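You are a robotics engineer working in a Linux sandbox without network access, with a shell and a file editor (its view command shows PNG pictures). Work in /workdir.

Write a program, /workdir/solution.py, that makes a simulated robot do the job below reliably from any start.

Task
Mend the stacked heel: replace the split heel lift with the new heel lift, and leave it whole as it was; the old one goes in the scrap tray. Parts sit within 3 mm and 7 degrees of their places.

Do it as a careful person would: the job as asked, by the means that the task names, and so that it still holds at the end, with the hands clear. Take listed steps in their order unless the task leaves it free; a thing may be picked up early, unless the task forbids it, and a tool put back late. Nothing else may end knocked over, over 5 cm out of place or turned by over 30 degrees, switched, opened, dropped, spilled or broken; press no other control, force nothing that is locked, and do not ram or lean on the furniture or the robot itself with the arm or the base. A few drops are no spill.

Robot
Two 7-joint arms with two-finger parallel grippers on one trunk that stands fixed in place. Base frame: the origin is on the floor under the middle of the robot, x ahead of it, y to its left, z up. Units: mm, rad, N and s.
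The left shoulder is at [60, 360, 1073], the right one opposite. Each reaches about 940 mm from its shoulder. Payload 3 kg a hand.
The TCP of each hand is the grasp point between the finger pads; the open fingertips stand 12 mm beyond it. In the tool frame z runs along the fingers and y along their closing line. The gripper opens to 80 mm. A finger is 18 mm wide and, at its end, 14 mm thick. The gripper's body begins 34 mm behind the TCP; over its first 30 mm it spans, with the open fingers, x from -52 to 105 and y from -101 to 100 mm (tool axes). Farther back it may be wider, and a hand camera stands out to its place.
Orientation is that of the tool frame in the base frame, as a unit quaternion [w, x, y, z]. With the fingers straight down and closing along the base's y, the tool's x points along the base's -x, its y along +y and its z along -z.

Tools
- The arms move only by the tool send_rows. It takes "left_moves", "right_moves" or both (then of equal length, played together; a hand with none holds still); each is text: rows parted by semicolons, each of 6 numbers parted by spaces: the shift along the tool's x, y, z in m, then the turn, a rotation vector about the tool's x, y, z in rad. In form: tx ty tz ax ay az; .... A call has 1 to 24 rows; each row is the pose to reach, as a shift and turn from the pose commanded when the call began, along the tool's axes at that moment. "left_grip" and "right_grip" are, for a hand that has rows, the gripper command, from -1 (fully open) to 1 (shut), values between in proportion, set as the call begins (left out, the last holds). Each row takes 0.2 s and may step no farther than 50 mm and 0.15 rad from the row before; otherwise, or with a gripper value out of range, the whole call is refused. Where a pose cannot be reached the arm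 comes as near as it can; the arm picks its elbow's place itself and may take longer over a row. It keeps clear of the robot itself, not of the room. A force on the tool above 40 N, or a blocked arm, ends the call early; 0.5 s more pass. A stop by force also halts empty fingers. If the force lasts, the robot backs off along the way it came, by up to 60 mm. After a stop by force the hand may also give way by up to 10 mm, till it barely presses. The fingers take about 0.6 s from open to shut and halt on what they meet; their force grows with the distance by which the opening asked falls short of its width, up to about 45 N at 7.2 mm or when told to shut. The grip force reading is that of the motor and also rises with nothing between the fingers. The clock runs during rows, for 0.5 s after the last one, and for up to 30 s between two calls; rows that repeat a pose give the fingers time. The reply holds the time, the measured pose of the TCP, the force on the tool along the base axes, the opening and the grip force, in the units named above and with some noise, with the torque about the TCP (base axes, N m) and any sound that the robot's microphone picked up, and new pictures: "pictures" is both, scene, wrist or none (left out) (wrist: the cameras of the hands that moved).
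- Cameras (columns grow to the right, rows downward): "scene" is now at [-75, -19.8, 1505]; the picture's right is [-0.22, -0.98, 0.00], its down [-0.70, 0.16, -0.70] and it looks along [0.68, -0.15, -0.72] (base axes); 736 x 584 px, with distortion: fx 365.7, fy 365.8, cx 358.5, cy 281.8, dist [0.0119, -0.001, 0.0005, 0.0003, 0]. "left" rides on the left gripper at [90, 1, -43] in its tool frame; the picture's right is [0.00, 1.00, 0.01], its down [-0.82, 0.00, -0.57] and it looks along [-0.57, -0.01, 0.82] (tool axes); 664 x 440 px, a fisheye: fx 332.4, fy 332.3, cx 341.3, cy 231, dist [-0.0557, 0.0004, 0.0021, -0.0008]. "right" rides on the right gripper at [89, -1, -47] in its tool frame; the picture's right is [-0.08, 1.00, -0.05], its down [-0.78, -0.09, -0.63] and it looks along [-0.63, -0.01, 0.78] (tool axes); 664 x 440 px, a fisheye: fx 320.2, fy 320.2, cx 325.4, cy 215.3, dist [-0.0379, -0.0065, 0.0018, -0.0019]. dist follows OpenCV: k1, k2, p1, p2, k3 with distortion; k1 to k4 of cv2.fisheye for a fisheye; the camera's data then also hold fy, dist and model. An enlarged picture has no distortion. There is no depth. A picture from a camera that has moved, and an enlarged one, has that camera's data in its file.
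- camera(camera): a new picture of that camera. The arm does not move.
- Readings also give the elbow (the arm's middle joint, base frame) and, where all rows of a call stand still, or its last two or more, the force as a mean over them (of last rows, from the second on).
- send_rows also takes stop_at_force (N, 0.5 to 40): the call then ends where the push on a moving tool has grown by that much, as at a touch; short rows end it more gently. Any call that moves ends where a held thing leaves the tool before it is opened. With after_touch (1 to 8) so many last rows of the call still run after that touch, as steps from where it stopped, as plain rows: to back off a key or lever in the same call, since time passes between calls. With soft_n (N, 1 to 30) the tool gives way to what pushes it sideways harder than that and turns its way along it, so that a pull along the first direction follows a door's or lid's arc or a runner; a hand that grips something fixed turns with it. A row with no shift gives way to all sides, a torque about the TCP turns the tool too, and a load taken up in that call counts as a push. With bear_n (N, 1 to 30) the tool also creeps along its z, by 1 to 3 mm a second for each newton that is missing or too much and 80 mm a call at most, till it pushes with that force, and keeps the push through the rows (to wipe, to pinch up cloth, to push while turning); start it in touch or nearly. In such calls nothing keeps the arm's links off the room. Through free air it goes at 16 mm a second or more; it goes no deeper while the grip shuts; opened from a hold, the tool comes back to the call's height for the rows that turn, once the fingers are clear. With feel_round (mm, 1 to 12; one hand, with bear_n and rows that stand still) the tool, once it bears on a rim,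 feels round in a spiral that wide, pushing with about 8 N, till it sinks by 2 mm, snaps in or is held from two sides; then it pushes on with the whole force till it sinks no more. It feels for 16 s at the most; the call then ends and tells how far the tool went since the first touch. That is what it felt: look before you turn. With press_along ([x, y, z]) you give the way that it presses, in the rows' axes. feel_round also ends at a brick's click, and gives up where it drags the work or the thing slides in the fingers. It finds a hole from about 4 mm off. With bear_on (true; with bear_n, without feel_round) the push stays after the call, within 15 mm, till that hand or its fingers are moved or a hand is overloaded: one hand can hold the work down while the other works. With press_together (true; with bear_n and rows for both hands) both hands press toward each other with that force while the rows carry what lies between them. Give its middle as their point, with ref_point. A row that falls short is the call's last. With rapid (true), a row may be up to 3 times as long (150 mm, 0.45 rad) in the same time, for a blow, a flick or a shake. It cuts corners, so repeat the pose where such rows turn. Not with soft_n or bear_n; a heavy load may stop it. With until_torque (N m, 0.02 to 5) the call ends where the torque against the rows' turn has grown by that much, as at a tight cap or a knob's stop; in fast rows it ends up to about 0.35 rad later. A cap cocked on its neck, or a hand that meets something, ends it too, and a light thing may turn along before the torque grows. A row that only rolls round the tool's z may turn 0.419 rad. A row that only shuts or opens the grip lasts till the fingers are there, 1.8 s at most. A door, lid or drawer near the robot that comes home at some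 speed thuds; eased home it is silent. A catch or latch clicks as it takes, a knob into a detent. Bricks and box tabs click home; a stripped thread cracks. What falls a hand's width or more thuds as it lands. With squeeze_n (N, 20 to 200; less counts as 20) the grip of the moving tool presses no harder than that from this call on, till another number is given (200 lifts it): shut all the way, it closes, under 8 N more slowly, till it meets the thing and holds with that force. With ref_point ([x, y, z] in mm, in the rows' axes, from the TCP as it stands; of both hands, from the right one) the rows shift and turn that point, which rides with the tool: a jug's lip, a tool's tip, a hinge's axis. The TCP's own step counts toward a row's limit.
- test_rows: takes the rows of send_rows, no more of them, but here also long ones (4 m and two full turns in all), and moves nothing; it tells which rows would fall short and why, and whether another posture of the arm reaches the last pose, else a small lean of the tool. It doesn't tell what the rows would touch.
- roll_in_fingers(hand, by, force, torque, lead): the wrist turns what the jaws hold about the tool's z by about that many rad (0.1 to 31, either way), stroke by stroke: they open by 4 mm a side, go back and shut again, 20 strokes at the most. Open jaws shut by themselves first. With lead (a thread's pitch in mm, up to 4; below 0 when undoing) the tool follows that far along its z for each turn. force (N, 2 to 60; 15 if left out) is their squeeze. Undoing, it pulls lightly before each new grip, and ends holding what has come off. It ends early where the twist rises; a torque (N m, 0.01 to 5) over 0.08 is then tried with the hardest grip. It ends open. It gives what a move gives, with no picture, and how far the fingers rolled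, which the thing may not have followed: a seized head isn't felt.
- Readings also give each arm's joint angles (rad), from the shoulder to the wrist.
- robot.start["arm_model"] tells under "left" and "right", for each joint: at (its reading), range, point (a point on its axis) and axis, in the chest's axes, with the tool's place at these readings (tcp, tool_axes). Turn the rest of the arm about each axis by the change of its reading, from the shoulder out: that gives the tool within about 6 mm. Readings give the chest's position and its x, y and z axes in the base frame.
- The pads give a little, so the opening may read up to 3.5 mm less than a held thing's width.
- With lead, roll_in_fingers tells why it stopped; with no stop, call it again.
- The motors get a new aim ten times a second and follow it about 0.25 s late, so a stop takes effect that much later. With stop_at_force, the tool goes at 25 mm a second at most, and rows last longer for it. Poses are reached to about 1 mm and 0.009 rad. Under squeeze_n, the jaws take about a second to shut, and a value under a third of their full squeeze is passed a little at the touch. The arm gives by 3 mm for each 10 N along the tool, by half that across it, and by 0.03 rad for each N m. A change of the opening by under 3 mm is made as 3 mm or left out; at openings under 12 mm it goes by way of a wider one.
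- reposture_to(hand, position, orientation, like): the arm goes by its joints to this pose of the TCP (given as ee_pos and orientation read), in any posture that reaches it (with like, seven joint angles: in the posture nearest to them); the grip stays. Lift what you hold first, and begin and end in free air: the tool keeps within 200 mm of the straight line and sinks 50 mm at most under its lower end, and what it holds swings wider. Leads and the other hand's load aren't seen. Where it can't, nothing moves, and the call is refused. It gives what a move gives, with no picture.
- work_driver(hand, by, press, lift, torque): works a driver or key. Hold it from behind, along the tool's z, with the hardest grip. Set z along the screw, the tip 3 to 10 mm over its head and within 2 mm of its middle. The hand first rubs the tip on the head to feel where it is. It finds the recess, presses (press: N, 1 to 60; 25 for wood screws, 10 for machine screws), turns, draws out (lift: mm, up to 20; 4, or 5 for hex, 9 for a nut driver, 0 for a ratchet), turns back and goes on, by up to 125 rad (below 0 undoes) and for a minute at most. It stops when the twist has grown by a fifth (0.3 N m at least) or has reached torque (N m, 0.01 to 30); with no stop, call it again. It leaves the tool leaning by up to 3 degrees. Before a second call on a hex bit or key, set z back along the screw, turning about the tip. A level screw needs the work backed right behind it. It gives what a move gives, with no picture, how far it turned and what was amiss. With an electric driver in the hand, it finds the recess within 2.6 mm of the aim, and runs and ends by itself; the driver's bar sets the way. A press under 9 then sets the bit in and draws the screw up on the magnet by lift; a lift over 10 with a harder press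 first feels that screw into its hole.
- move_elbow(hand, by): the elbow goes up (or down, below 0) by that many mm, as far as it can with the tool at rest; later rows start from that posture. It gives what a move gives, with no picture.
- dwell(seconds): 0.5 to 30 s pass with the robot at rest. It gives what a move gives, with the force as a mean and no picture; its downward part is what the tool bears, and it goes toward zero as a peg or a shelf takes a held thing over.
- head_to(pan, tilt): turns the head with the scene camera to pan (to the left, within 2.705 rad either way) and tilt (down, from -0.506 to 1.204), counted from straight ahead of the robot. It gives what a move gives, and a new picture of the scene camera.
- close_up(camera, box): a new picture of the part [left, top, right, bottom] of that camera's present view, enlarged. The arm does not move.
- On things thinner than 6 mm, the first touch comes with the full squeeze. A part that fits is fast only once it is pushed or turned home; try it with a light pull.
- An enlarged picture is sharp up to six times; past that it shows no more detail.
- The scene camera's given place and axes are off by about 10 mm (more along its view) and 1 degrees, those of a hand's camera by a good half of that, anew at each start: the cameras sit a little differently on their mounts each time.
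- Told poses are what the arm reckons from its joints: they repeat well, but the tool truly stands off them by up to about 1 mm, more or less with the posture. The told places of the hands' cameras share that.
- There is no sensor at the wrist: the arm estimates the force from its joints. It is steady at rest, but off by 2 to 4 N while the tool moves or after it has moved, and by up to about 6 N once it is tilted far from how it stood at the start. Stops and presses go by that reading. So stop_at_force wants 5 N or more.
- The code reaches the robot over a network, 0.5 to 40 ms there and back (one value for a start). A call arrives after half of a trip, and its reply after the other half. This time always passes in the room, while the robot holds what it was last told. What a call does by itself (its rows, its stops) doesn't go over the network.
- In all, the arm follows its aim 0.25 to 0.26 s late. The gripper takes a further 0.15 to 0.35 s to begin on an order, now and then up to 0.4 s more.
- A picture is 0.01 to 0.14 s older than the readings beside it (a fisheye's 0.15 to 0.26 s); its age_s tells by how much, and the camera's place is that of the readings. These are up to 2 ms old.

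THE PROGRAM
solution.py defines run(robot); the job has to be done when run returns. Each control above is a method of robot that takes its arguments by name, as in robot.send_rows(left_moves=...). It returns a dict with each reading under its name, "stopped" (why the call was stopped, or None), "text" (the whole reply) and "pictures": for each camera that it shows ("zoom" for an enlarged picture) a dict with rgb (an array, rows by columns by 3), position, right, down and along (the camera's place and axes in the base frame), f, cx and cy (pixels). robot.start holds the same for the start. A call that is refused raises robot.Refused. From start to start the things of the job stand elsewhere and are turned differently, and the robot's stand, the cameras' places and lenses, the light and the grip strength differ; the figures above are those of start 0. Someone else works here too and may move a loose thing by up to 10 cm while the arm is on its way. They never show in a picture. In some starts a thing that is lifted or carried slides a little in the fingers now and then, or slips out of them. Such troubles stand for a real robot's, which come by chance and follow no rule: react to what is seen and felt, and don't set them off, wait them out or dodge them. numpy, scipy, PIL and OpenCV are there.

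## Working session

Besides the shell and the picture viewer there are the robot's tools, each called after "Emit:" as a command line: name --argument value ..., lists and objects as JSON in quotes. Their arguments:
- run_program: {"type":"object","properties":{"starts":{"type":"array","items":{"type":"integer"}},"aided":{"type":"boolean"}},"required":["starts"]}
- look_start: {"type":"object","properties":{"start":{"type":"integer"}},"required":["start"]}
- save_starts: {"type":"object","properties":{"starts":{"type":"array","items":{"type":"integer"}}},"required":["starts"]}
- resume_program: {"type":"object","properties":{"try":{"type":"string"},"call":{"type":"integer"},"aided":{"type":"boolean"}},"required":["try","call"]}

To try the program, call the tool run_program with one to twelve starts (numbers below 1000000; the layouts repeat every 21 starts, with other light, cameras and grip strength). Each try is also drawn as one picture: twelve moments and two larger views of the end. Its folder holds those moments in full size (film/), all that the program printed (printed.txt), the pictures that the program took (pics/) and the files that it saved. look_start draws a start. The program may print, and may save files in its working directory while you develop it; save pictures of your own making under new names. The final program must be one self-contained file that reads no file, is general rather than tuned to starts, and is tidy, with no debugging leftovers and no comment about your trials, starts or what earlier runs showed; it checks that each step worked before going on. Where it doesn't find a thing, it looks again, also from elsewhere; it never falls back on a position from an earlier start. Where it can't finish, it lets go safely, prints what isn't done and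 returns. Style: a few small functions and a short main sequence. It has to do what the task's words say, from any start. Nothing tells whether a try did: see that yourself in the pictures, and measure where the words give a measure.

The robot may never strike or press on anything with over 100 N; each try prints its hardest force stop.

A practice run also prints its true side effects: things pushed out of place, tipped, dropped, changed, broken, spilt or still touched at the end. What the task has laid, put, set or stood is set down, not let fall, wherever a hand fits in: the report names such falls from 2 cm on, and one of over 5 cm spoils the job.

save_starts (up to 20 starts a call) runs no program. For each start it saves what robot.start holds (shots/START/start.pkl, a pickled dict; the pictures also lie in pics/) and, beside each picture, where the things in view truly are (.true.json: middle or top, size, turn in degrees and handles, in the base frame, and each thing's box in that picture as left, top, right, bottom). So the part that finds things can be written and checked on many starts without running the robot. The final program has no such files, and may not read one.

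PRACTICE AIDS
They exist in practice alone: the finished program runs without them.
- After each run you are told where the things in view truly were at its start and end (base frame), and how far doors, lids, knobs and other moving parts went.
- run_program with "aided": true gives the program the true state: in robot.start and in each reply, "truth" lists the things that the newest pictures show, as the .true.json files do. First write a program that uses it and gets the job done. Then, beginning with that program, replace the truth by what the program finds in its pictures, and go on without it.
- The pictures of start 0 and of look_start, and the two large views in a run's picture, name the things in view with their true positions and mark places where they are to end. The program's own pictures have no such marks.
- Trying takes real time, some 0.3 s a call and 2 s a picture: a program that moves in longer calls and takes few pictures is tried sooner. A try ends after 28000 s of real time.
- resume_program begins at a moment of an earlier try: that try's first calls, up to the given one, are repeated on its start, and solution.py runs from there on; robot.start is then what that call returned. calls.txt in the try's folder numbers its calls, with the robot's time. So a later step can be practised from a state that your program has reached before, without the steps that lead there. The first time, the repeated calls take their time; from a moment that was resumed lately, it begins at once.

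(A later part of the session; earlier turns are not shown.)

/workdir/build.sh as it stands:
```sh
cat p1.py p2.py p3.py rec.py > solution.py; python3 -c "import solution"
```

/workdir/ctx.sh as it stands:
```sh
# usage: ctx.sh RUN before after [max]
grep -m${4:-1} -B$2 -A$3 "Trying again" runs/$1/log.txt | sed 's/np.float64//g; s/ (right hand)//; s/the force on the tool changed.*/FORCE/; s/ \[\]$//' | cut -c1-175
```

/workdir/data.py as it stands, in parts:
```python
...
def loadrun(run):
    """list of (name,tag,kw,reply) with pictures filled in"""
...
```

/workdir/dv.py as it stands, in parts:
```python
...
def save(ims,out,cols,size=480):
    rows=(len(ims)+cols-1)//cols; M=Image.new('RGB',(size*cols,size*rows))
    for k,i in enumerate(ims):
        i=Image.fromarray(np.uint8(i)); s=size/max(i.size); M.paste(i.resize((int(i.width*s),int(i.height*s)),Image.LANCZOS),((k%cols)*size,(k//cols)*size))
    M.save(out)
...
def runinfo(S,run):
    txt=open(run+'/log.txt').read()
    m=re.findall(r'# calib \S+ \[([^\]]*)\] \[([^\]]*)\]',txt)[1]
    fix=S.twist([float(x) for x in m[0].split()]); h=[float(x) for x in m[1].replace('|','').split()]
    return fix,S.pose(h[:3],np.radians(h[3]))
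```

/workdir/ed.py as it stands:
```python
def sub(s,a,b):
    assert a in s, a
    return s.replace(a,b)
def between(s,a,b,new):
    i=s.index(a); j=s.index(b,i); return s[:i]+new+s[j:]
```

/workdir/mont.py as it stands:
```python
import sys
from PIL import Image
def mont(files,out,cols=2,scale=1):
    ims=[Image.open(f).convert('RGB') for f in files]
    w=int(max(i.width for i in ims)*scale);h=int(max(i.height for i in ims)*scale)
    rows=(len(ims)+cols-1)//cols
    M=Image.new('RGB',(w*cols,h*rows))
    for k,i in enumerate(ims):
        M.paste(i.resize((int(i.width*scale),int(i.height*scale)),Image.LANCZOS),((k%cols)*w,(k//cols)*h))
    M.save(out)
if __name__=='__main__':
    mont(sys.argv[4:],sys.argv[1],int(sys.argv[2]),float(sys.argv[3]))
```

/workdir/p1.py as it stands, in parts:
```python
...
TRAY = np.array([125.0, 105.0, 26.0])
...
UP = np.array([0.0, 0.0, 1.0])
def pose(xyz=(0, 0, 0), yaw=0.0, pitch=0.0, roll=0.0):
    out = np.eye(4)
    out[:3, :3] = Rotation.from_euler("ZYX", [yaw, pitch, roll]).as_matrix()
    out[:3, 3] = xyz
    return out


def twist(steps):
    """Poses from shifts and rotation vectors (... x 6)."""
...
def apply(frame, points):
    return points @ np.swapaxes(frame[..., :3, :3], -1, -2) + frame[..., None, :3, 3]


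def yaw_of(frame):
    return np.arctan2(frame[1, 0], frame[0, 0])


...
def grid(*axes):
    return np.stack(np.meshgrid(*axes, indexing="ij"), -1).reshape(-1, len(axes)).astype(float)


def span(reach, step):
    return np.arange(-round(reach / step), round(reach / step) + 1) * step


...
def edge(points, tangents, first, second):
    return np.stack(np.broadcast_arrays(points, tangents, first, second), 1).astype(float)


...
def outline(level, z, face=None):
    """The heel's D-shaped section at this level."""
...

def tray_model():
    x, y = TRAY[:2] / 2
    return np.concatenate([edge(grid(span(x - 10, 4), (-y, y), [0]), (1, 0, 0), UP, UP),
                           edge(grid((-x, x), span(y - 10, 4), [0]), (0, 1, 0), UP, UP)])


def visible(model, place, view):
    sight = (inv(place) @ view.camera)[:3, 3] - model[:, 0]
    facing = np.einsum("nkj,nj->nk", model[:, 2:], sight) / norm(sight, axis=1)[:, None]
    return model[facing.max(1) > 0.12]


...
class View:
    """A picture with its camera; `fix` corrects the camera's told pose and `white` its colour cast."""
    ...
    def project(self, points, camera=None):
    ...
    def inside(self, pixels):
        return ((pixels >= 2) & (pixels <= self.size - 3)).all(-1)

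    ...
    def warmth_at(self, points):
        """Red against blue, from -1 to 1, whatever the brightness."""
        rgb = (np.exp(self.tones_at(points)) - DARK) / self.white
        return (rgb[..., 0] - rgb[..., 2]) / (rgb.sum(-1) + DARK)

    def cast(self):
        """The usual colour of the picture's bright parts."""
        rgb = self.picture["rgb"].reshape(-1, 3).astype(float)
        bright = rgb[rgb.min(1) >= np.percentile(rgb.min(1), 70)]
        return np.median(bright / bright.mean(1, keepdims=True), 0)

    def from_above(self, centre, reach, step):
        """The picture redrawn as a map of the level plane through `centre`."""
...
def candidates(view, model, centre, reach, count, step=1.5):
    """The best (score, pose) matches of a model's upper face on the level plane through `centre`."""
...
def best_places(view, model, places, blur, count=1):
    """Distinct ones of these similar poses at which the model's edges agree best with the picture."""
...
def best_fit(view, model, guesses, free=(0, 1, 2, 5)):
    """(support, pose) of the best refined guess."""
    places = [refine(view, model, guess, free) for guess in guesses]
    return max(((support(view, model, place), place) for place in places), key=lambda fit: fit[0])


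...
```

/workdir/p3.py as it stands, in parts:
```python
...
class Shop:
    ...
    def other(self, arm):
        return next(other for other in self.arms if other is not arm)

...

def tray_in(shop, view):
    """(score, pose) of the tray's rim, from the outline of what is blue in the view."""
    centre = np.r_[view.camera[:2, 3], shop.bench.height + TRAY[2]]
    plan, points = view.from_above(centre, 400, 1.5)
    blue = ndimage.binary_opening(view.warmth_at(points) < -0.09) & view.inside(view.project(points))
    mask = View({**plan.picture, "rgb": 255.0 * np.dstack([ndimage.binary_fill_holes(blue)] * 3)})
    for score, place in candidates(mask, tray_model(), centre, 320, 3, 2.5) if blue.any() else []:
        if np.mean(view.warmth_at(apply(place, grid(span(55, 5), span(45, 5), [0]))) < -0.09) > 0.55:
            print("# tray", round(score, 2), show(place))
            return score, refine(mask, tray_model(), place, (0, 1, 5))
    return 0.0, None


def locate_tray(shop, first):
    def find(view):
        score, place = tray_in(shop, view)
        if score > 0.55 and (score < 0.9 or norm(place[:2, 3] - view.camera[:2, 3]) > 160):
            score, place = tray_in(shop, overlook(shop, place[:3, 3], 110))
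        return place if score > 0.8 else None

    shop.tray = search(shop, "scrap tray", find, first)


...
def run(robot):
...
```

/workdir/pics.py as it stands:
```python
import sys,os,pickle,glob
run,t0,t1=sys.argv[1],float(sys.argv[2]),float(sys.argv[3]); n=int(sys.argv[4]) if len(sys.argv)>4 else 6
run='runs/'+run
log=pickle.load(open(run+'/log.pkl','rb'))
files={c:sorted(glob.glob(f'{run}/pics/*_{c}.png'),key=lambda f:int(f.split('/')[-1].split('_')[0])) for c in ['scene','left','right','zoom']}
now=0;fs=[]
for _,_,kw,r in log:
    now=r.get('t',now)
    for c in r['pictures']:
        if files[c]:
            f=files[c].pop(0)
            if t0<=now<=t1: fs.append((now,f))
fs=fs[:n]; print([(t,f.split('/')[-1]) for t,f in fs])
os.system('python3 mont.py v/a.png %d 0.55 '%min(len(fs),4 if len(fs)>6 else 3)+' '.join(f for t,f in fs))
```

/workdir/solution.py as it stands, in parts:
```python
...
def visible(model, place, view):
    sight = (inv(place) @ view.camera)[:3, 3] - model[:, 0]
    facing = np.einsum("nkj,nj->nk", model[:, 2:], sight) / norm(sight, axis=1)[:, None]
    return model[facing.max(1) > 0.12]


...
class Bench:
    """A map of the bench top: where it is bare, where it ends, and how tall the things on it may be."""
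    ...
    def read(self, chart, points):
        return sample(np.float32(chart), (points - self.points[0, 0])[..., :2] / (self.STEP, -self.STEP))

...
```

Emit:
run_program --starts '[27,30,49,60,69,22]' --aided true

```text
start 27: the program ran to its end; ended at 471 s after 225 calls; force stops 0; side effects: none; picture: runs/028_start27/film.png
truly, at the start (base frame, mm): heel lift middle [454.0, 780.0, 835.0], turned -6.0 degrees; heel lift middle [456.0, 780.0, 855.0], turned -6.0 degrees; heel lift middle [457.0, 780.0, 865.0], turned -6.0 degrees; rubber heel tip middle [458.0, 780.0, 875.0], turned -6.0 degrees; split heel lift middle [455.0, 780.0, 845.0], turned -6.0 degrees; heel scrap top [765.0, 724.0, 729.0], turned 6.0 degrees
truly, at the end (base frame, mm): heel lift middle [454.0, 780.0, 835.0], turned -6.0 degrees; new heel lift middle [456.0, 780.0, 845.0], turned -7.0 degrees; heel lift middle [457.0, 780.0, 855.0], turned -7.0 degrees; heel lift middle [458.0, 780.0, 865.0], turned -6.0 degrees; rubber heel tip middle [458.0, 780.0, 875.0], turned -7.0 degrees; split heel lift middle [761.0, 716.0, 734.0], turned -85.0 degrees; heel scrap top [765.0, 724.0, 729.0], turned 6.0 degrees; scrap tray middle [765.0, 724.0, 738.0], turned 6.0 degrees; rechargeable cell middle [784.0, 859.0, 750.0], turned -28.0 degrees; rechargeable cell middle [852.0, 823.0, 750.0], turned 22.0 degrees; rechargeable cell middle [773.0, 903.0, 750.0], turned 14.0 degrees; rechargeable cell middle [821.0, 892.0, 750.0], turned 44.0 degrees; charging pad middle [949.0, 605.0, 729.0], turned -96.0 degrees; cell charger lid middle [1009.0, 764.0, 821.0], turned to 102.5 degrees (shut 0.0, open 105.0)
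truly, parts that move: bobble remover power slides from 0 (shut) to 14 (open) mm: -0 at the start, -0 to -0 on the way, -0 at the end; battery charger switch slides from 0 (shut) to 14 (open) mm: 0 at the start, 0 to 0 on the way, 0 at the end; punch lever turns from 0 (shut) to 35 (open) degrees: -0 at the start, -0 to -0 on the way, -0 at the end; cell charger lid turns from 0 (shut) to 105 (open) degrees: 102.5 at the start, 102.5 to 102.5 on the way, 102.5 at the end; punch ram slides from 0 (shut) to 16 (open) mm: -0 at the start, -0 to -0 on the way, -0 at the end; label printer print button slides from 0 (shut) to 3 (open) mm: -0 at the start, -0 to -0 on the way, -0 at the end; counting money box lid turns from 0 (shut) to 105 (open) degrees: -0 at the start, -0 to -0 on the way, -0 at the end; label printer lid turns from 0 (shut) to 105 (open) degrees: -0 at the start, -0 to -0 on the way, -0 at the end
The heel is mended.

start 30: the program ran to its end; ended at 1943 s after 637 calls; force stops 0; side effects: none; picture: runs/028_start30/film.png
truly, at the start (base frame, mm): heel lift middle [312.0, 702.0, 827.0], turned -1.0 degrees; new heel lift middle [-5.0, 638.0, 737.0], turned -25.0 degrees; heel lift middle [314.0, 702.0, 847.0], turned -1.0 degrees; heel lift middle [315.0, 702.0, 857.0], turned -1.0 degrees; rubber heel tip middle [316.0, 702.0, 867.0], turned -1.0 degrees; split heel lift middle [313.0, 702.0, 837.0], turned -1.0 degrees; heel scrap top [551.0, 696.0, 721.0], turned -7.0 degrees
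truly, at the end (base frame, mm): heel lift middle [312.0, 702.0, 827.0], turned -1.0 degrees; new heel lift middle [313.0, 702.0, 837.0], turned -1.0 degrees; heel lift middle [314.0, 702.0, 847.0], turned -1.0 degrees; heel lift middle [38.0, 173.0, 73.0], turned 100.0 degrees; rubber heel tip middle [179.0, 677.0, 722.0], turned -1.0 degrees; split heel lift middle [568.0, 692.0, 726.0], turned 129.0 degrees; heel scrap top [551.0, 696.0, 721.0], turned -7.0 degrees; scrap tray middle [551.0, 696.0, 730.0], turned -7.0 degrees; rechargeable cell middle [661.0, 755.0, 743.0], turned 30.0 degrees; rechargeable cell middle [593.0, 833.0, 743.0], turned -23.0 degrees; charging pad middle [821.0, 574.0, 722.0], turned -91.0 degrees; rechargeable cell middle [629.0, 863.0, 743.0], turned 33.0 degrees; cell charger lid middle [863.0, 738.0, 813.0], turned to 97.6 degrees (shut 0.0, open 105.0); rechargeable cell middle [686.0, 864.0, 743.0], turned -7.0 degrees; cell charger middle [813.0, 739.0, 750.0], turned -91.0 degrees; charging pad plug middle [958.0, 552.0, 848.0], turned -91.0 degrees
truly, parts that move: battery charger switch slides from 0 (shut) to 14 (open) mm: 0 at the start, 0 to 0 on the way, 0 at the end; bobble remover power slides from 0 (shut) to 14 (open) mm: -0 at the start, -0 to -0 on the way, -0 at the end; punch lever turns from 0 (shut) to 35 (open) degrees: -0 at the start, -0 to -0 on the way, -0 at the end; cell charger lid turns from 0 (shut) to 105 (open) degrees: 97.6 at the start, 97.6 to 97.6 on the way, 97.6 at the end; cordless clothes steamer power slides from 0 (shut) to 14 (open) mm: 0 at the start, 0 to 0 on the way, 0 at the end; label printer print button slides from 0 (shut) to 3 (open) mm: -0 at the start, -0 to -0 on the way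, -0 at the end; label printer power button slides from 0 (shut) to 3 (open) mm: -0 at the start, -0 to -0 on the way, -0 at the end; counting money box clear button slides from 0 (shut) to 3 (open) mm: -0 at the start, -0 to -0 on the way, -0 at the end
s much as was
T: the left hand  row 12 (left hand): the force on the tool changed by as much as was
T: the left hand  row 2 (left hand): the held thing left the tool; the commanded pose
T: the lift 4 was not found
T: the lift 4 was not found
T: the lift 4 was not found
T: the lift 4 was not found
T: the lift 4 was not found
T: the lift 4 was not found
T: the lift 4 was not found
T: the lift 4 was not found
T: the lift 4 was not found
T: the lift 4 was not found
T: the lift 4 was not found
T: the lift 4 was not found
T: the lift 4 was not found
The heel is not mended: could not stack the lift 4

start 49: the program ran to its end; ended at 747 s after 421 calls; force stops 0; side effects: none; picture: runs/028_start49/film.png
truly, at the start (base frame, mm): heel lift middle [712.0, 224.0, 839.0], turned -51.0 degrees; new heel lift middle [470.0, 502.0, 748.0], turned -98.0 degrees; heel lift middle [713.0, 222.0, 859.0], turned -51.0 degrees; heel lift middle [714.0, 222.0, 869.0], turned -51.0 degrees; rubber heel tip middle [714.0, 221.0, 879.0], turned -51.0 degrees; split heel lift middle [713.0, 223.0, 849.0], turned -51.0 degrees; heel scrap top [845.0, 26.0, 733.0], turned -29.0 degrees; scrap tray middle [845.0, 26.0, 742.0], turned -29.0 degrees; steamer filler cap middle [834.0, 558.0, 900.0], turned -87.0 degrees; lift rest middle [470.0, 503.0, 736.0], turned -98.0 degrees; mobile phone middle [590.0, 510.0, 733.0], turned -2.0 degrees; rechargeable cell middle [971.0, 32.0, 754.0], turned -9.0 degrees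; scooter battery middle [781.0, 427.0, 780.0], turned -36.0 degrees
truly, at the end (base frame, mm): heel lift middle [712.0, 224.0, 839.0], turned -51.0 degrees; new heel lift middle [470.0, 502.0, 748.0], turned -98.0 degrees; heel lift middle [376.0, 573.0, 734.0], turned -51.0 degrees; heel lift middle [527.0, 359.0, 734.0], turned -51.0 degrees; rubber heel tip middle [615.0, 308.0, 734.0], turned -51.0 degrees; split heel lift middle [583.0, 209.0, 734.0], turned -6.0 degrees; heel scrap top [845.0, 26.0, 733.0], turned -29.0 degrees; scooter battery middle [781.0, 427.0, 780.0], turned -36.0 degrees; mobile phone middle [590.0, 510.0, 733.0], turned -2.0 degrees; scrap tray middle [845.0, 26.0, 742.0], turned -29.0 degrees; lift rest middle [470.0, 503.0, 736.0], turned -98.0 degrees; steamer filler cap middle [834.0, 558.0, 900.0], turned -87.0 degrees; red lead middle [933.0, 267.0, 732.0]
truly, parts that move: battery charger switch slides from 0 (shut) to 14 (open) mm: 0 at the start, 0 to 0 on the way, 0 at the end; cordless clothes steamer power slides from 0 (shut) to 14 (open) mm: 0 at the start, 0 to 0 on the way, 0 at the end; punch lever turns from 0 (shut) to 35 (open) degrees: -0 at the start, -0 to -0 on the way, -0 at the end; bobble remover power slides from 0 (shut) to 14 (open) mm: -0 at the start, -0 to -0 on the way, -0 at the end
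T: the scrap tray was not found
T: the scrap tray was not found
T: the scrap tray was not found
T: the scrap tray was not found
T: the scrap tray was not found
T: the scrap tray was not found
T: the scrap tray was not found
T: the scrap tray was not found
T: the scrap tray was not found
T: the scrap tray was not found
T: the scrap tray was not found
T: the scrap tray was not found
T: the scrap tray was not found
T: the scrap tray was not found
The heel is not mended: could not scrap the split lift

start 60: the program ran to its end; ended at 565 s after 261 calls; force stops 0; side effects: none; picture: runs/028_start60/film.png
truly, at the start (base frame, mm): heel lift middle [239.0, -714.0, 830.0], turned -140.0 degrees; new heel lift middle [475.0, -524.0, 739.0], turned -164.0 degrees; heel lift middle [238.0, -715.0, 849.0], turned -140.0 degrees; heel lift middle [237.0, -716.0, 859.0], turned -140.0 degrees; rubber heel tip middle [236.0, -716.0, 870.0], turned -140.0 degrees; split heel lift middle [239.0, -715.0, 839.0], turned -140.0 degrees; heel scrap top [13.0, -847.0, 723.0], turned -157.0 degrees; scrap tray middle [13.0, -847.0, 732.0], turned -157.0 degrees; rechargeable cell middle [73.0, -947.0, 745.0], turned 165.0 degrees; rechargeable cell middle [10.0, -979.0, 745.0], turned 172.0 degrees; rechargeable cell middle [42.0, -1039.0, 745.0], turned -170.0 degrees; rechargeable cell middle [2.0, -1032.0, 745.0], turned -114.0 degrees; scooter battery middle [373.0, -750.0, 771.0], turned 166.0 degrees; red lead middle [286.0, -934.0, 723.0]; black lead middle [307.0, -965.0, 723.0]; battery charger switch middle [350.0, -1064.0, 831.0], slid to 0.0 (shut 0.0, open 14.0)
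truly, at the end (base frame, mm): heel lift middle [240.0, -714.0, 830.0], turned -140.0 degrees; new heel lift middle [238.0, -715.0, 839.0], turned -140.0 degrees; heel lift middle [238.0, -715.0, 849.0], turned -140.0 degrees; heel lift middle [237.0, -716.0, 859.0], turned -140.0 degrees; rubber heel tip middle [236.0, -716.0, 870.0], turned -140.0 degrees; split heel lift middle [6.0, -837.0, 728.0], turned -36.0 degrees; heel scrap top [13.0, -847.0, 723.0], turned -157.0 degrees; scrap tray middle [13.0, -847.0, 732.0], turned -157.0 degrees; rechargeable cell middle [73.0, -947.0, 745.0], turned 165.0 degrees; rechargeable cell middle [10.0, -979.0, 745.0], turned 172.0 degrees; rechargeable cell middle [2.0, -1032.0, 745.0], turned -114.0 degrees; rechargeable cell middle [42.0, -1039.0, 745.0], turned -170.0 degrees; cell charger lid middle [-157.0, -1101.0, 815.0], turned to 102.3 degrees (shut 0.0, open 105.0); charging pad middle [-230.0, -947.0, 724.0], turned 130.0 degrees; cell charger middle [-117.0, -1068.0, 752.0], turned 130.0 degrees; charging pad plug middle [-349.0, -1020.0, 850.0], turned 130.0 degrees
truly, parts that move: battery charger switch slides from 0 (shut) to 14 (open) mm: 0 at the start, 0 to 0 on the way, 0 at the end; punch lever turns from 0 (shut) to 35 (open) degrees: -0 at the start, -0 to -0 on the way, -0 at the end; bobble remover power slides from 0 (shut) to 14 (open) mm: -0 at the start, -0 to -0 on the way, -0 at the end; cell charger lid turns from 0 (shut) to 105 (open) degrees: 102.3 at the start, 102.3 to 102.3 on the way, 102.3 at the end; label printer print button slides from 0 (shut) to 3 (open) mm: -0 at the start, -0 to -0 on the way, -0 at the end; label printer power button slides from 0 (shut) to 3 (open)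 mm: -0 at the start, -0 to -0 on the way, -0 at the end
T: the right hand  row 6 (right hand): the held thing left the tool; the commanded po
T: the lift 3 does not lie as expected
The heel is mended.

start 69: the program ran to its end; ended at 440 s after 207 calls; force stops 0; side effects: none; picture: runs/028_start69/film.png
truly, at the start (base frame, mm): heel lift middle [465.0, -685.0, 820.0], turned -141.0 degrees; new heel lift middle [769.0, -419.0, 729.0], turned 101.0 degrees; heel lift middle [463.0, -686.0, 840.0], turned -141.0 degrees; heel lift middle [462.0, -687.0, 850.0], turned -141.0 degrees; rubber heel tip middle [462.0, -688.0, 860.0], turned -141.0 degrees; split heel lift middle [464.0, -686.0, 830.0], turned -141.0 degrees; heel scrap top [205.0, -865.0, 714.0], turned -129.0 degrees
truly, at the end (base frame, mm): heel lift middle [465.0, -685.0, 820.0], turned -141.0 degrees; new heel lift middle [464.0, -686.0, 830.0], turned -141.0 degrees; heel lift middle [463.0, -687.0, 840.0], turned -141.0 degrees; heel lift middle [462.0, -687.0, 850.0], turned -141.0 degrees; rubber heel tip middle [462.0, -688.0, 860.0], turned -141.0 degrees; split heel lift middle [204.0, -871.0, 719.0], turned 171.0 degrees; heel scrap top [205.0, -865.0, 714.0], turned -129.0 degrees; scrap tray middle [205.0, -865.0, 723.0], turned -129.0 degrees; cell charger lid middle [61.0, -1066.0, 806.0], turned to 102.4 degrees (shut 0.0, open 105.0); rechargeable cell middle [214.0, -996.0, 735.0], turned -113.0 degrees; rechargeable cell middle [287.0, -974.0, 735.0], turned -163.0 degrees; charging pad middle [-9.0, -911.0, 715.0], turned 129.0 degrees; cell charger plug middle [-57.0, -1071.0, 840.0], turned 129.0 degrees; charging pad plug middle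 [-129.0, -981.0, 840.0], turned 129.0 degrees; cell charger middle [102.0, -1033.0, 743.0], turned 129.0 degrees; rechargeable cell middle [285.0, -1023.0, 735.0], turned -91.0 degrees
truly, parts that move: bobble remover power slides from 0 (shut) to 14 (open) mm: -0 at the start, -0 to -0 on the way, -0 at the end; battery charger switch slides from 0 (shut) to 14 (open) mm: 0 at the start, 0 to 0 on the way, 0 at the end; punch lever turns from 0 (shut) to 35 (open) degrees: -0 at the start, -0 to -0 on the way, -0 at the end; cell charger lid turns from 0 (shut) to 105 (open) degrees: 102.4 at the start, 102.4 to 102.4 on the way, 102.4 at the end
The heel is mended.

start 22: the program ran to its end; ended at 469 s after 212 calls; force stops 0; side effects: none; picture: runs/028_start22/film.png
truly, at the start (base frame, mm): heel lift middle [712.0, -259.0, 825.0], turned -88.0 degrees; new heel lift middle [693.0, -74.0, 734.0], turned 144.0 degrees; heel lift middle [712.0, -261.0, 845.0], turned -88.0 degrees; heel lift middle [712.0, -262.0, 855.0], turned -88.0 degrees; rubber heel tip middle [712.0, -263.0, 865.0], turned -88.0 degrees; split heel lift middle [712.0, -260.0, 835.0], turned -88.0 degrees; heel scrap top [691.0, -571.0, 719.0], turned -91.0 degrees; lift rest middle [694.0, -50.0, 722.0], turned -118.0 degrees
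truly, at the end (base frame, mm): heel lift middle [712.0, -259.0, 825.0], turned -88.0 degrees; new heel lift middle [712.0, -260.0, 835.0], turned -87.0 degrees; heel lift middle [713.0, -261.0, 845.0], turned -88.0 degrees; heel lift middle [712.0, -262.0, 855.0], turned -88.0 degrees; rubber heel tip middle [712.0, -263.0, 865.0], turned -88.0 degrees; split heel lift middle [687.0, -583.0, 724.0], turned 44.0 degrees; heel scrap top [691.0, -571.0, 719.0], turned -91.0 degrees; scrap tray middle [691.0, -571.0, 728.0], turned -91.0 degrees; rechargeable cell middle [808.0, -616.0, 740.0], turned -107.0 degrees; cell charger lid middle [781.0, -808.0, 811.0], turned to 99.3 degrees (shut 0.0, open 105.0); rechargeable cell middle [827.0, -665.0, 740.0], turned -136.0 degrees; charging pad middle [614.0, -775.0, 719.0], turned -178.0 degrees; charging pad plug middle [600.0, -913.0, 845.0], turned -178.0 degrees; cell charger plug middle [715.0, -908.0, 845.0], turned -178.0 degrees; cell charger middle [779.0, -758.0, 748.0], turned -178.0 degrees; rechargeable cell middle [871.0, -611.0, 740.0], turned -120.0 degrees
truly, parts that move: battery charger switch slides from 0 (shut) to 14 (open) mm: 0 at the start, 0 to 0 on the way, 0 at the end; cell charger lid turns from 0 (shut) to 105 (open) degrees: 99.3 at the start, 99.3 to 99.3 on the way, 99.3 at the end
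T: the lift 3 does not lie as expected
The heel is mended.
```

```bash
cd /workdir && sed -i 's/s\/ (right hand)\/\/;/s\/ (right hand)\/\/; s\/ (left hand)\/\/;/' ctx.sh && grep Trying runs/028_start30/log.txt | cut -c1-90 | uniq -c; grep "# front\|# cost" runs/028_start30/log.txt | cut -c1-130; sh ctx.sh 028_start30 4 0 4; echo; grep "# tray\|# cost" runs/028_start49/log.txt | head -14; sh ctx.sh 028_start49 0 0 1; grep -n "carry" runs/028_start49/log.txt | cut -c1-20
```

```text
      2 Trying again: the left hand did not arrive (stopped in row 12 (left hand): the force on th
      1 Trying again: the left hand did not arrive (stopped in row 2 (left hand): the held thing l
     13 Trying again: the lift 4 was not found
# front (array([ 0.01745235,  0.99984771, -0.        ]), np.float64(522.307290670569)) 184.8232478275894
# cost 4.9 of 2560 there is no free spot on the bench
# cost 8.6 of 2241 there is no free spot on the bench
# cost 10.3 of 2208 there is no free spot on the bench
# cost 139.0 of 580 the hand can't get into the tray
# cost 132.9 of 568 the hand can't get into the tray
# cost 88.7 of 1033 the hand can't get into the tray
# left 253.4 [-249.0 943.1 992.6 | 117.9 20.1 0.0] -> [-249.0 943.9 992.7 | 117.7 20.2 -0.2] [-0.3, 0.6, -2.6] 53.8 36.0 
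# tray 0.71 [-251.9 977.2 743.6 | 0.0 0.0 0.0]
# left 255.6 [-273.4 929.5 1042.6 | 120.3 20.1 0.0] -> [-273.3 929.0 1042.6 | 120.4 20.1 0.3] [2.0, -0.5, -1.7] 53.8 36.2 
# tray 0.9 [-252.8 1038.6 743.6 | 0.0 0.0 0.0]
Trying again: the left hand did not arrive (stopped in row 12: FORCE
--
# left 284.1 [508.9 668.3 992.6 | 34.5 20.1 -0.0] -> [508.5 668.4 991.0 | 34.6 20.2 0.3] [-0.4, 0.5, -2.8] 52.8 32.6 
# tray 0.4 [543.6 651.2 743.6 | 30.0 0.0 0.0]
# left 286.9 [658.1 638.8 992.6 | 25.0 20.1 0.0] -> [657.7 639.5 992.9 | 25.0 20.3 0.0] [-1.2, 0.1, -2.5] 52.8 32.5 
# tray 0.97 [552.3 695.1 743.6 | 175.0 0.0 0.0]
Trying again: the left hand did not arrive (stopped in row 12: FORCE
--
# left 438.3 [93.4 712.8 749.5 | -1.3 0.2 -0.2] -> [93.4 713.0 749.1 | -1.3 0.2 -0.2] [-0.2, 1.4, -3.0] 48.9 36.5 
# carry [137, 137, 137, 137, 137, 137, 170, 187, 187, 187, 187, 187]
# left 442.6 [317.7 701.0 904.6 | -1.2 0.2 -0.2] -> [318.9 701.0 904.6 | -1.3 0.2 -0.2] [-0.3, 1.6, -2.4] 48.9 37.2 
# left 443.9 [317.7 701.0 896.4 | -1.2 0.2 -0.2] -> [317.2 701.0 896.3 | -1.3 0.2 -0.2] [1.5, 1.7, -1.7] 26.8 0.0 stopped in row 2: the held thing left the tool; the commanded
Trying again: the left hand did not arrive (stopped in row 2: the held thing left the tool; the commanded pose is now the measured one)
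--
# left 559.7 [541.8 566.0 992.6 | 23.2 20.1 0.0] -> [541.8 566.6 991.7 | 23.3 20.2 0.1] [-3.3, -0.3, -2.2] 80.1 0.0 
# cands [0.75, 0.44, 0.43, 0.42, 0.4, 0.39, 0.39, 0.38, 0.38, 0.37, 0.49, 0.45, 0.63, 0.47, 0.64, 0.47, 0.45, 0.43]
#   fits [(0.53), (0.59), (0.4)]
# again lift 4 0.59 [329.3 688.3 868.5 | -3.1 0.6 3.1] 0.33 0.11
Trying again: the lift 4 was not found

# tray 0.56 [833.0 21.2 754.7 | 155.0 0.0 0.0]
# tray 0.96 [839.3 27.8 754.7 | -30.0 0.0 0.0]
# tray 0.92 [835.8 25.9 754.7 | -30.0 0.0 0.0]
# tray 0.89 [836.7 21.9 754.7 | 150.0 0.0 0.0]
# cost 3.3 of 3067 there is no free spot on the bench
# cost 7.7 of 2515 there is no free spot on the bench
# cost 12.2 of 2074 there is no free spot on the bench
# tray 0.52 [539.3 812.8 754.7 | 130.0 0.0 0.0]
# tray 0.51 [539.1 812.0 754.7 | 130.0 0.0 0.0]
# tray 0.51 [539.7 811.9 754.7 | 130.0 0.0 0.0]
# tray 0.51 [538.7 812.5 754.7 | 130.0 0.0 0.0]
# tray 0.51 [538.3 812.8 754.7 | 130.0 0.0 0.0]
# tray 0.5 [539.2 812.5 754.7 | 130.0 0.0 0.0]
# tray 0.52 [539.5 813.1 754.7 | 130.0 0.0 0.0]
Trying again: the scrap tray was not found
56:# carry [187, 187
80:# carry [187, 187
103:# carry [187, 18
```

View /workdir/runs/028_start30/film.png

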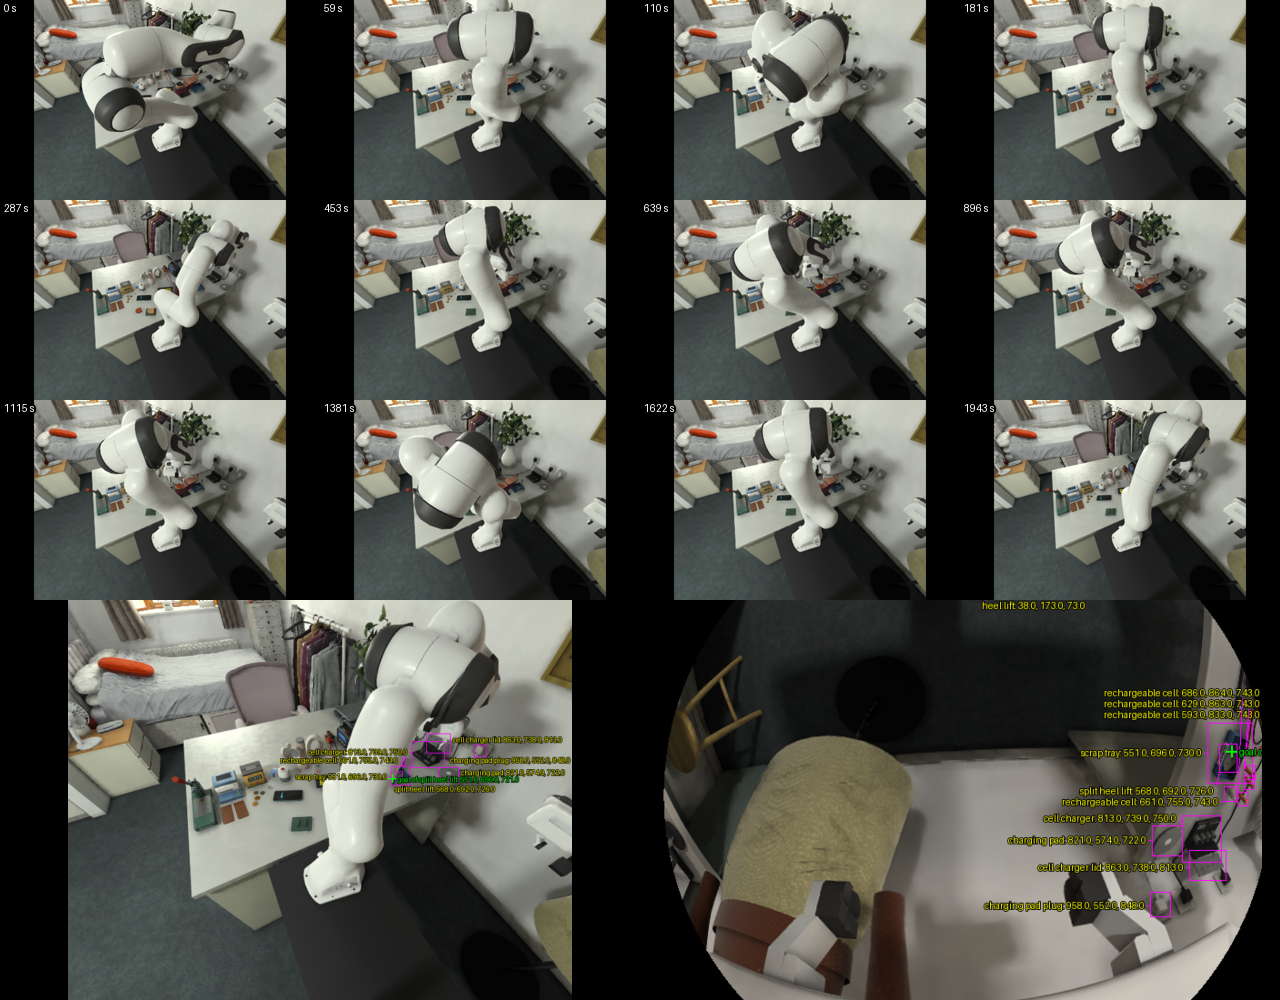

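```bash
cd /workdir; grep "# tray" runs/028_start30/log.txt | head -8; grep -m1 -B3 "# cands" runs/028_start30/log.txt | cut -c1-60; python3 pics.py 028_start30 85 112 7
```

```text
# tray 0.52 [-243.5 924.1 743.6 | 0.0 0.0 0.0]
# tray 0.62 [551.5 696.5 743.6 | 170.0 0.0 0.0]
# tray 0.95 [553.7 696.2 743.6 | 175.0 0.0 0.0]
# tray 0.68 [552.2 697.4 743.6 | 170.0 0.0 0.0]
# tray 0.69 [552.9 695.9 743.6 | 170.0 0.0 0.0]
# tray 0.7 [552.3 695.9 743.6 | 170.0 0.0 0.0]
# tray 0.69 [552.2 697.5 743.6 | 170.0 0.0 0.0]
# tray 0.97 [-255.2 1049.3 743.6 | 0.0 0.0 0.0]
# left 85.6 [-239.6 948.0 1042.6 | 117.0 20.1 0.0] -> [-238.
# tray 0.96 [-256.8 1036.4 743.6 | 0.0 0.0 0.0]
# left 104.3 [-69.6 652.5 992.6 | 113.9 20.1 0.0] -> [-70.6 
# cands [0.82, 0.49, 0.42, 0.4, 0.39, 0.39, 0.38, 0.38, 0.38
[(85.6, '061_left.png'), (104.3, '064_left.png'), (104.3, '065_zoom.png')]
```

View /workdir/v/a.png

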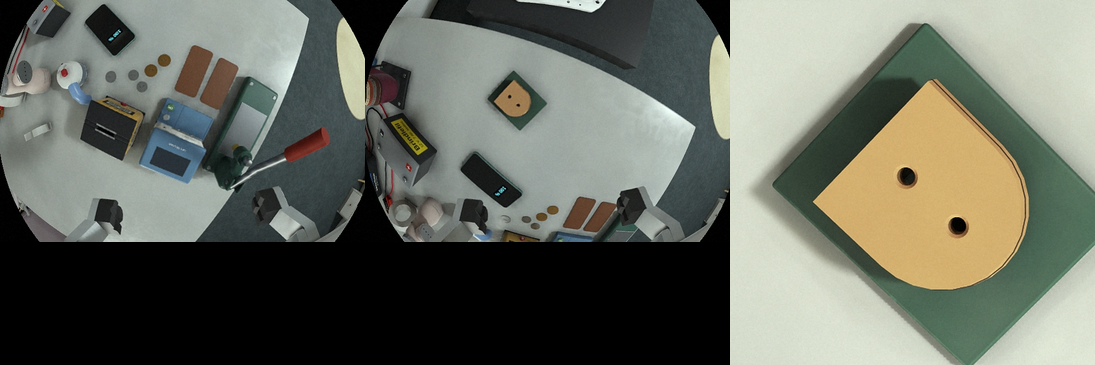

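```bash
cd /workdir && cat data.py dv.py | head -70
```

```text
import json,glob,pickle,numpy as np
from PIL import Image
from lib0 import rot_of
def loadpic(png):
    d=json.load(open(png[:-4]+'.json'))
    d={k:(np.array(v) if isinstance(v,list) else v) for k,v in d.items()}
    d['rgb']=np.array(Image.open(png).convert('RGB')); d['file']=png; return d
def loadrun(run):
    """list of (name,tag,kw,reply) with pictures filled in"""
    log=pickle.load(open(run+'/log.pkl','rb'))
    files={c:sorted(glob.glob(f'{run}/pics/*_{c}.png'),key=lambda f:int(f.split('/')[-1].split('_')[0])) for c in ['scene','left','right','zoom']}
    now=0
    for n,t,kw,r in log:
        now=r.setdefault('t',now)
        for c in r['pictures']:
            if not files[c]: continue
            f=files[c].pop(0); r['pictures'][c]['rgb']=np.array(Image.open(f).convert('RGB')); r['pictures'][c]['file']=f
    return log
from data import *
import cv2,time
def overlay(S,view,model,place,scale=1):
    im=np.ascontiguousarray((255*(view.picture['rgb']/255.)**0.7).astype('u1'))
    pts,px,n,g=S.edge_matches(view,model,place,0.5)
    for p,gg in zip(view.project(S.apply(place,pts)),g):
        cv2.circle(im,tuple(np.int32(np.clip(p,-1e4,1e4)*16)),24,(0,255,0) if abs(gg)<0.3 else (255,0,0),-1,cv2.LINE_AA,4)
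    return im
def save(ims,out,cols,size=480):
    rows=(len(ims)+cols-1)//cols; M=Image.new('RGB',(size*cols,size*rows))
    for k,i in enumerate(ims):
        i=Image.fromarray(np.uint8(i)); s=size/max(i.size); M.paste(i.resize((int(i.width*s),int(i.height*s)),Image.LANCZOS),((k%cols)*size,(k//cols)*size))
    M.save(out)
def truepose(S,t):
    L=t['size'][0]
    return S.pose(t['centre'],np.radians(t['yaw']))@S.pose((L/2-26,0,5))
def find(r,name): return [t for t in r['truth'] if t['name']==name][0]
def fmt(S,T):
    u=S.untwist(T); return '[%.2f %.2f %.2f | %.2f %.2f %.2f]'%(*u[:3],*np.degrees(u[3:]))
import re
def runinfo(S,run):
    txt=open(run+'/log.txt').read()
    m=re.findall(r'# calib \S+ \[([^\]]*)\] \[([^\]]*)\]',txt)[1]
    fix=S.twist([float(x) for x in m[0].split()]); h=[float(x) for x in m[1].replace('|','').split()]
    return fix,S.pose(h[:3],np.radians(h[3]))
```

```bash
cd /workdir && python3 - <<'E'
from ed import *
s=open('p1.py').read()
s=between(s,"def tray_model():","def visible",'''def tray_model():
    """The tray's silhouette: the foot of a wall that faces the camera, the rim of any other."""
    sides = []
    for quarter in range(4):
        out, along = pose(yaw=quarter * np.pi / 2)[:3, :2].T
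        rim = out * TRAY / 2 + np.outer(span(abs(along @ TRAY) / 2 - 10, 4), along)
        sides += [edge(rim, along, UP - 8 * out, UP - 8 * out), edge(rim - TRAY[2] * UP, along, out, out)]
    return np.concatenate(sides)


''')
open('p1.py','w').write(s)
s=open('p3.py').read()
s=between(s,"def tray_in(shop, view):","def locate_tray",'''def trays_in(shop, view):
    """(support, pose) of each blue patch in the view that has the tray's outline."""
    centre, model = np.r_[view.camera[:2, 3], shop.bench.height + TRAY[2]], tray_model()
    plan, points = view.from_above(centre, 420, 1.5)
    blue = ndimage.binary_opening(view.warmth_at(points) < -0.09) & view.inside(view.project(points))
    mask = View({**plan.picture, "rgb": 255.0 * np.dstack([ndimage.binary_fill_holes(blue)] * 3)})
    nearby = twist(grid(span(12, 2), span(12, 2), [0], [0], [0], span(0.08, 0.04)))
    for _, place in candidates(mask, model, centre, 340, 3, 2.5):
        if np.mean(view.warmth_at(apply(place, grid(span(55, 5), span(45, 5), [0]))) < -0.09) > 0.5:
            yield best_fit(mask, model, best_places(mask, model, place @ nearby, 1.5, 2), (0, 1, 5))


''')
open('p3.py','w').write(s)
E
sh build.sh; cat > t14.py <<'E'
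import sys,glob,types
from multiprocessing import Pool
import solution as S
from dv import *
def one(run):
    log=loadrun(run); fix,heel=runinfo(S,run)
    shop=types.SimpleNamespace(bench=S.Bench(heel))
    tr=[x for _,_,_,r in log for x in r.get('truth',[]) if x['name']=='heel scrap'][0]
    side='left' if log[0][3]['head pan, tilt'][0]>0 else 'right'
    pics=[(r['t'],r['pictures'][side]) for n,_,_,r in log if n=='camera' and side in r['pictures'] and r['t']>30]
    white=S.View(pics[0][1]).cast(); out=[]
    for t,p in pics[1:9]+pics[-1:]:
        v=S.View(p,fix,white)
        for f,pl in S.trays_in(shop,v):
            e=np.linalg.norm(pl[:2,3]-tr['top'][:2]); a=(np.degrees(S.yaw_of(pl))-tr['yaw']+90)%180-90
            out.append('%.2f:%.0f/%.0f'%(f,e,abs(a)) if e<60 else 'X%.2f(%d,%d)'%(f,*pl[:2,3]))
    return run[5:]+' '+' '.join(out)
if __name__=='__main__':
    for r in Pool(2).imap(one,sorted(glob.glob('runs/028_*')+glob.glob('runs/021_start[23][1-49]')+glob.glob('runs/020_start1[78]'))): print(r)
E
time python3 t14.py
```

```text
020_start17 0.54:5/0 0.46:5/3 0.53:3/0 0.51:3/0
020_start18 0.91:2/0 0.50:4/1 0.19:55/33 0.17:57/33 0.65:1/1 0.68:0/1
021_start21 0.77:2/0 0.91:3/0 0.70:5/0 0.82:4/0 0.74:3/1 0.81:4/0
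021_start22 0.63:1/0 0.59:0/1 0.59:1/0 0.53:0/1 0.57:2/1
021_start23 0.55:1/2 0.56:1/0 0.78:1/0 0.78:1/0 0.91:1/0 0.87:1/0
021_start29 0.88:4/0 0.44:4/2 0.22:37/42 0.20:38/42 0.70:2/1 0.69:3/1 0.69:2/1
021_start31 0.87:2/1 0.68:2/0 X0.12(691,-357) 0.68:3/0 0.64:3/0 0.67:3/0
021_start32 0.66:3/0 0.68:3/1 0.53:6/1 0.70:4/0
021_start33 0.69:1/1 0.60:1/1 0.73:1/0 0.68:1/0 0.61:1/0
021_start34 0.49:1/0 0.68:3/1 0.61:1/1 0.59:3/0 0.63:2/0
028_start22 0.65:0/1 0.63:1/1 0.74:2/0 0.61:0/0 0.61:1/1
028_start27 0.64:2/0 0.76:1/0 0.95:1/0 0.84:1/0 0.84:1/0
028_start30 X0.32(-238,916) X0.34(-260,966) 0.60:3/1 X0.22(623,683) 0.69:2/1 0.61:2/1 0.28:51/1 0.15:41/27 0.58:2/1 0.26:49/0 X0.11(544,634) 0.60:2/0
028_start49 0.49:2/0 0.78:2/0 0.48:10/2 0.52:15/3
028_start60 X0.35(800,-522) 0.47:9/1 0.17:10/5 0.25:51/67 0.57:3/0 0.48:3/0 0.95:2/0 0.65:1/1 0.66:3/1
028_start69 0.62:3/0 0.97:3/0 1.00:2/0 0.74:2/0 0.73:2/0
real	1m10.288s
user	2m4.214s
sys	0m4.040s
```

```bash
cd /workdir && cat > t15.py <<'E'
import types
import solution as S
from dv import *
ims=[]
for run in ('runs/020_start17','runs/021_start22','runs/028_start49','runs/028_start30'):
    log=loadrun(run); fix,heel=runinfo(S,run)
    tr=[x for _,_,_,r in log for x in r.get('truth',[]) if x['name']=='heel scrap'][0]
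    side='left' if log[0][3]['head pan, tilt'][0]>0 else 'right'
    pics=[r['pictures'][side] for n,_,_,r in log if n=='camera' and side in r['pictures'] and r['t']>30]
    white=S.View(pics[0]).cast()
    p=min(pics[1:6],key=lambda p:np.linalg.norm(np.array(p['position'][:2])-tr['top'][:2])); v=S.View(p,fix,white)
    T=S.pose(np.array(tr['top'])+(0,0,22),np.radians(tr['yaw']))
    plan,pts=v.from_above(T[:3,3],110,0.7); w=v.warmth_at(pts)
    im=np.ascontiguousarray(plan.picture['rgb'].astype('u1')); im[cv2.Canny(np.uint8(255*(w<-0.09)),50,99)>0]=(255,255,0)
    for q in plan.project(S.apply(T,S.visible(S.tray_model(),T,plan)[:,0])): cv2.circle(im,tuple(np.int32(q)),1,(255,0,0),-1)
    ims.append(im); print(np.median(w[140:170,140:170]))
save(ims,'v/a.png',4,300)
E
python3 t15.py
```

```text
-0.2230109937758256
-0.2167040409231663
-0.22985449769040772
-0.19844690189422282
```

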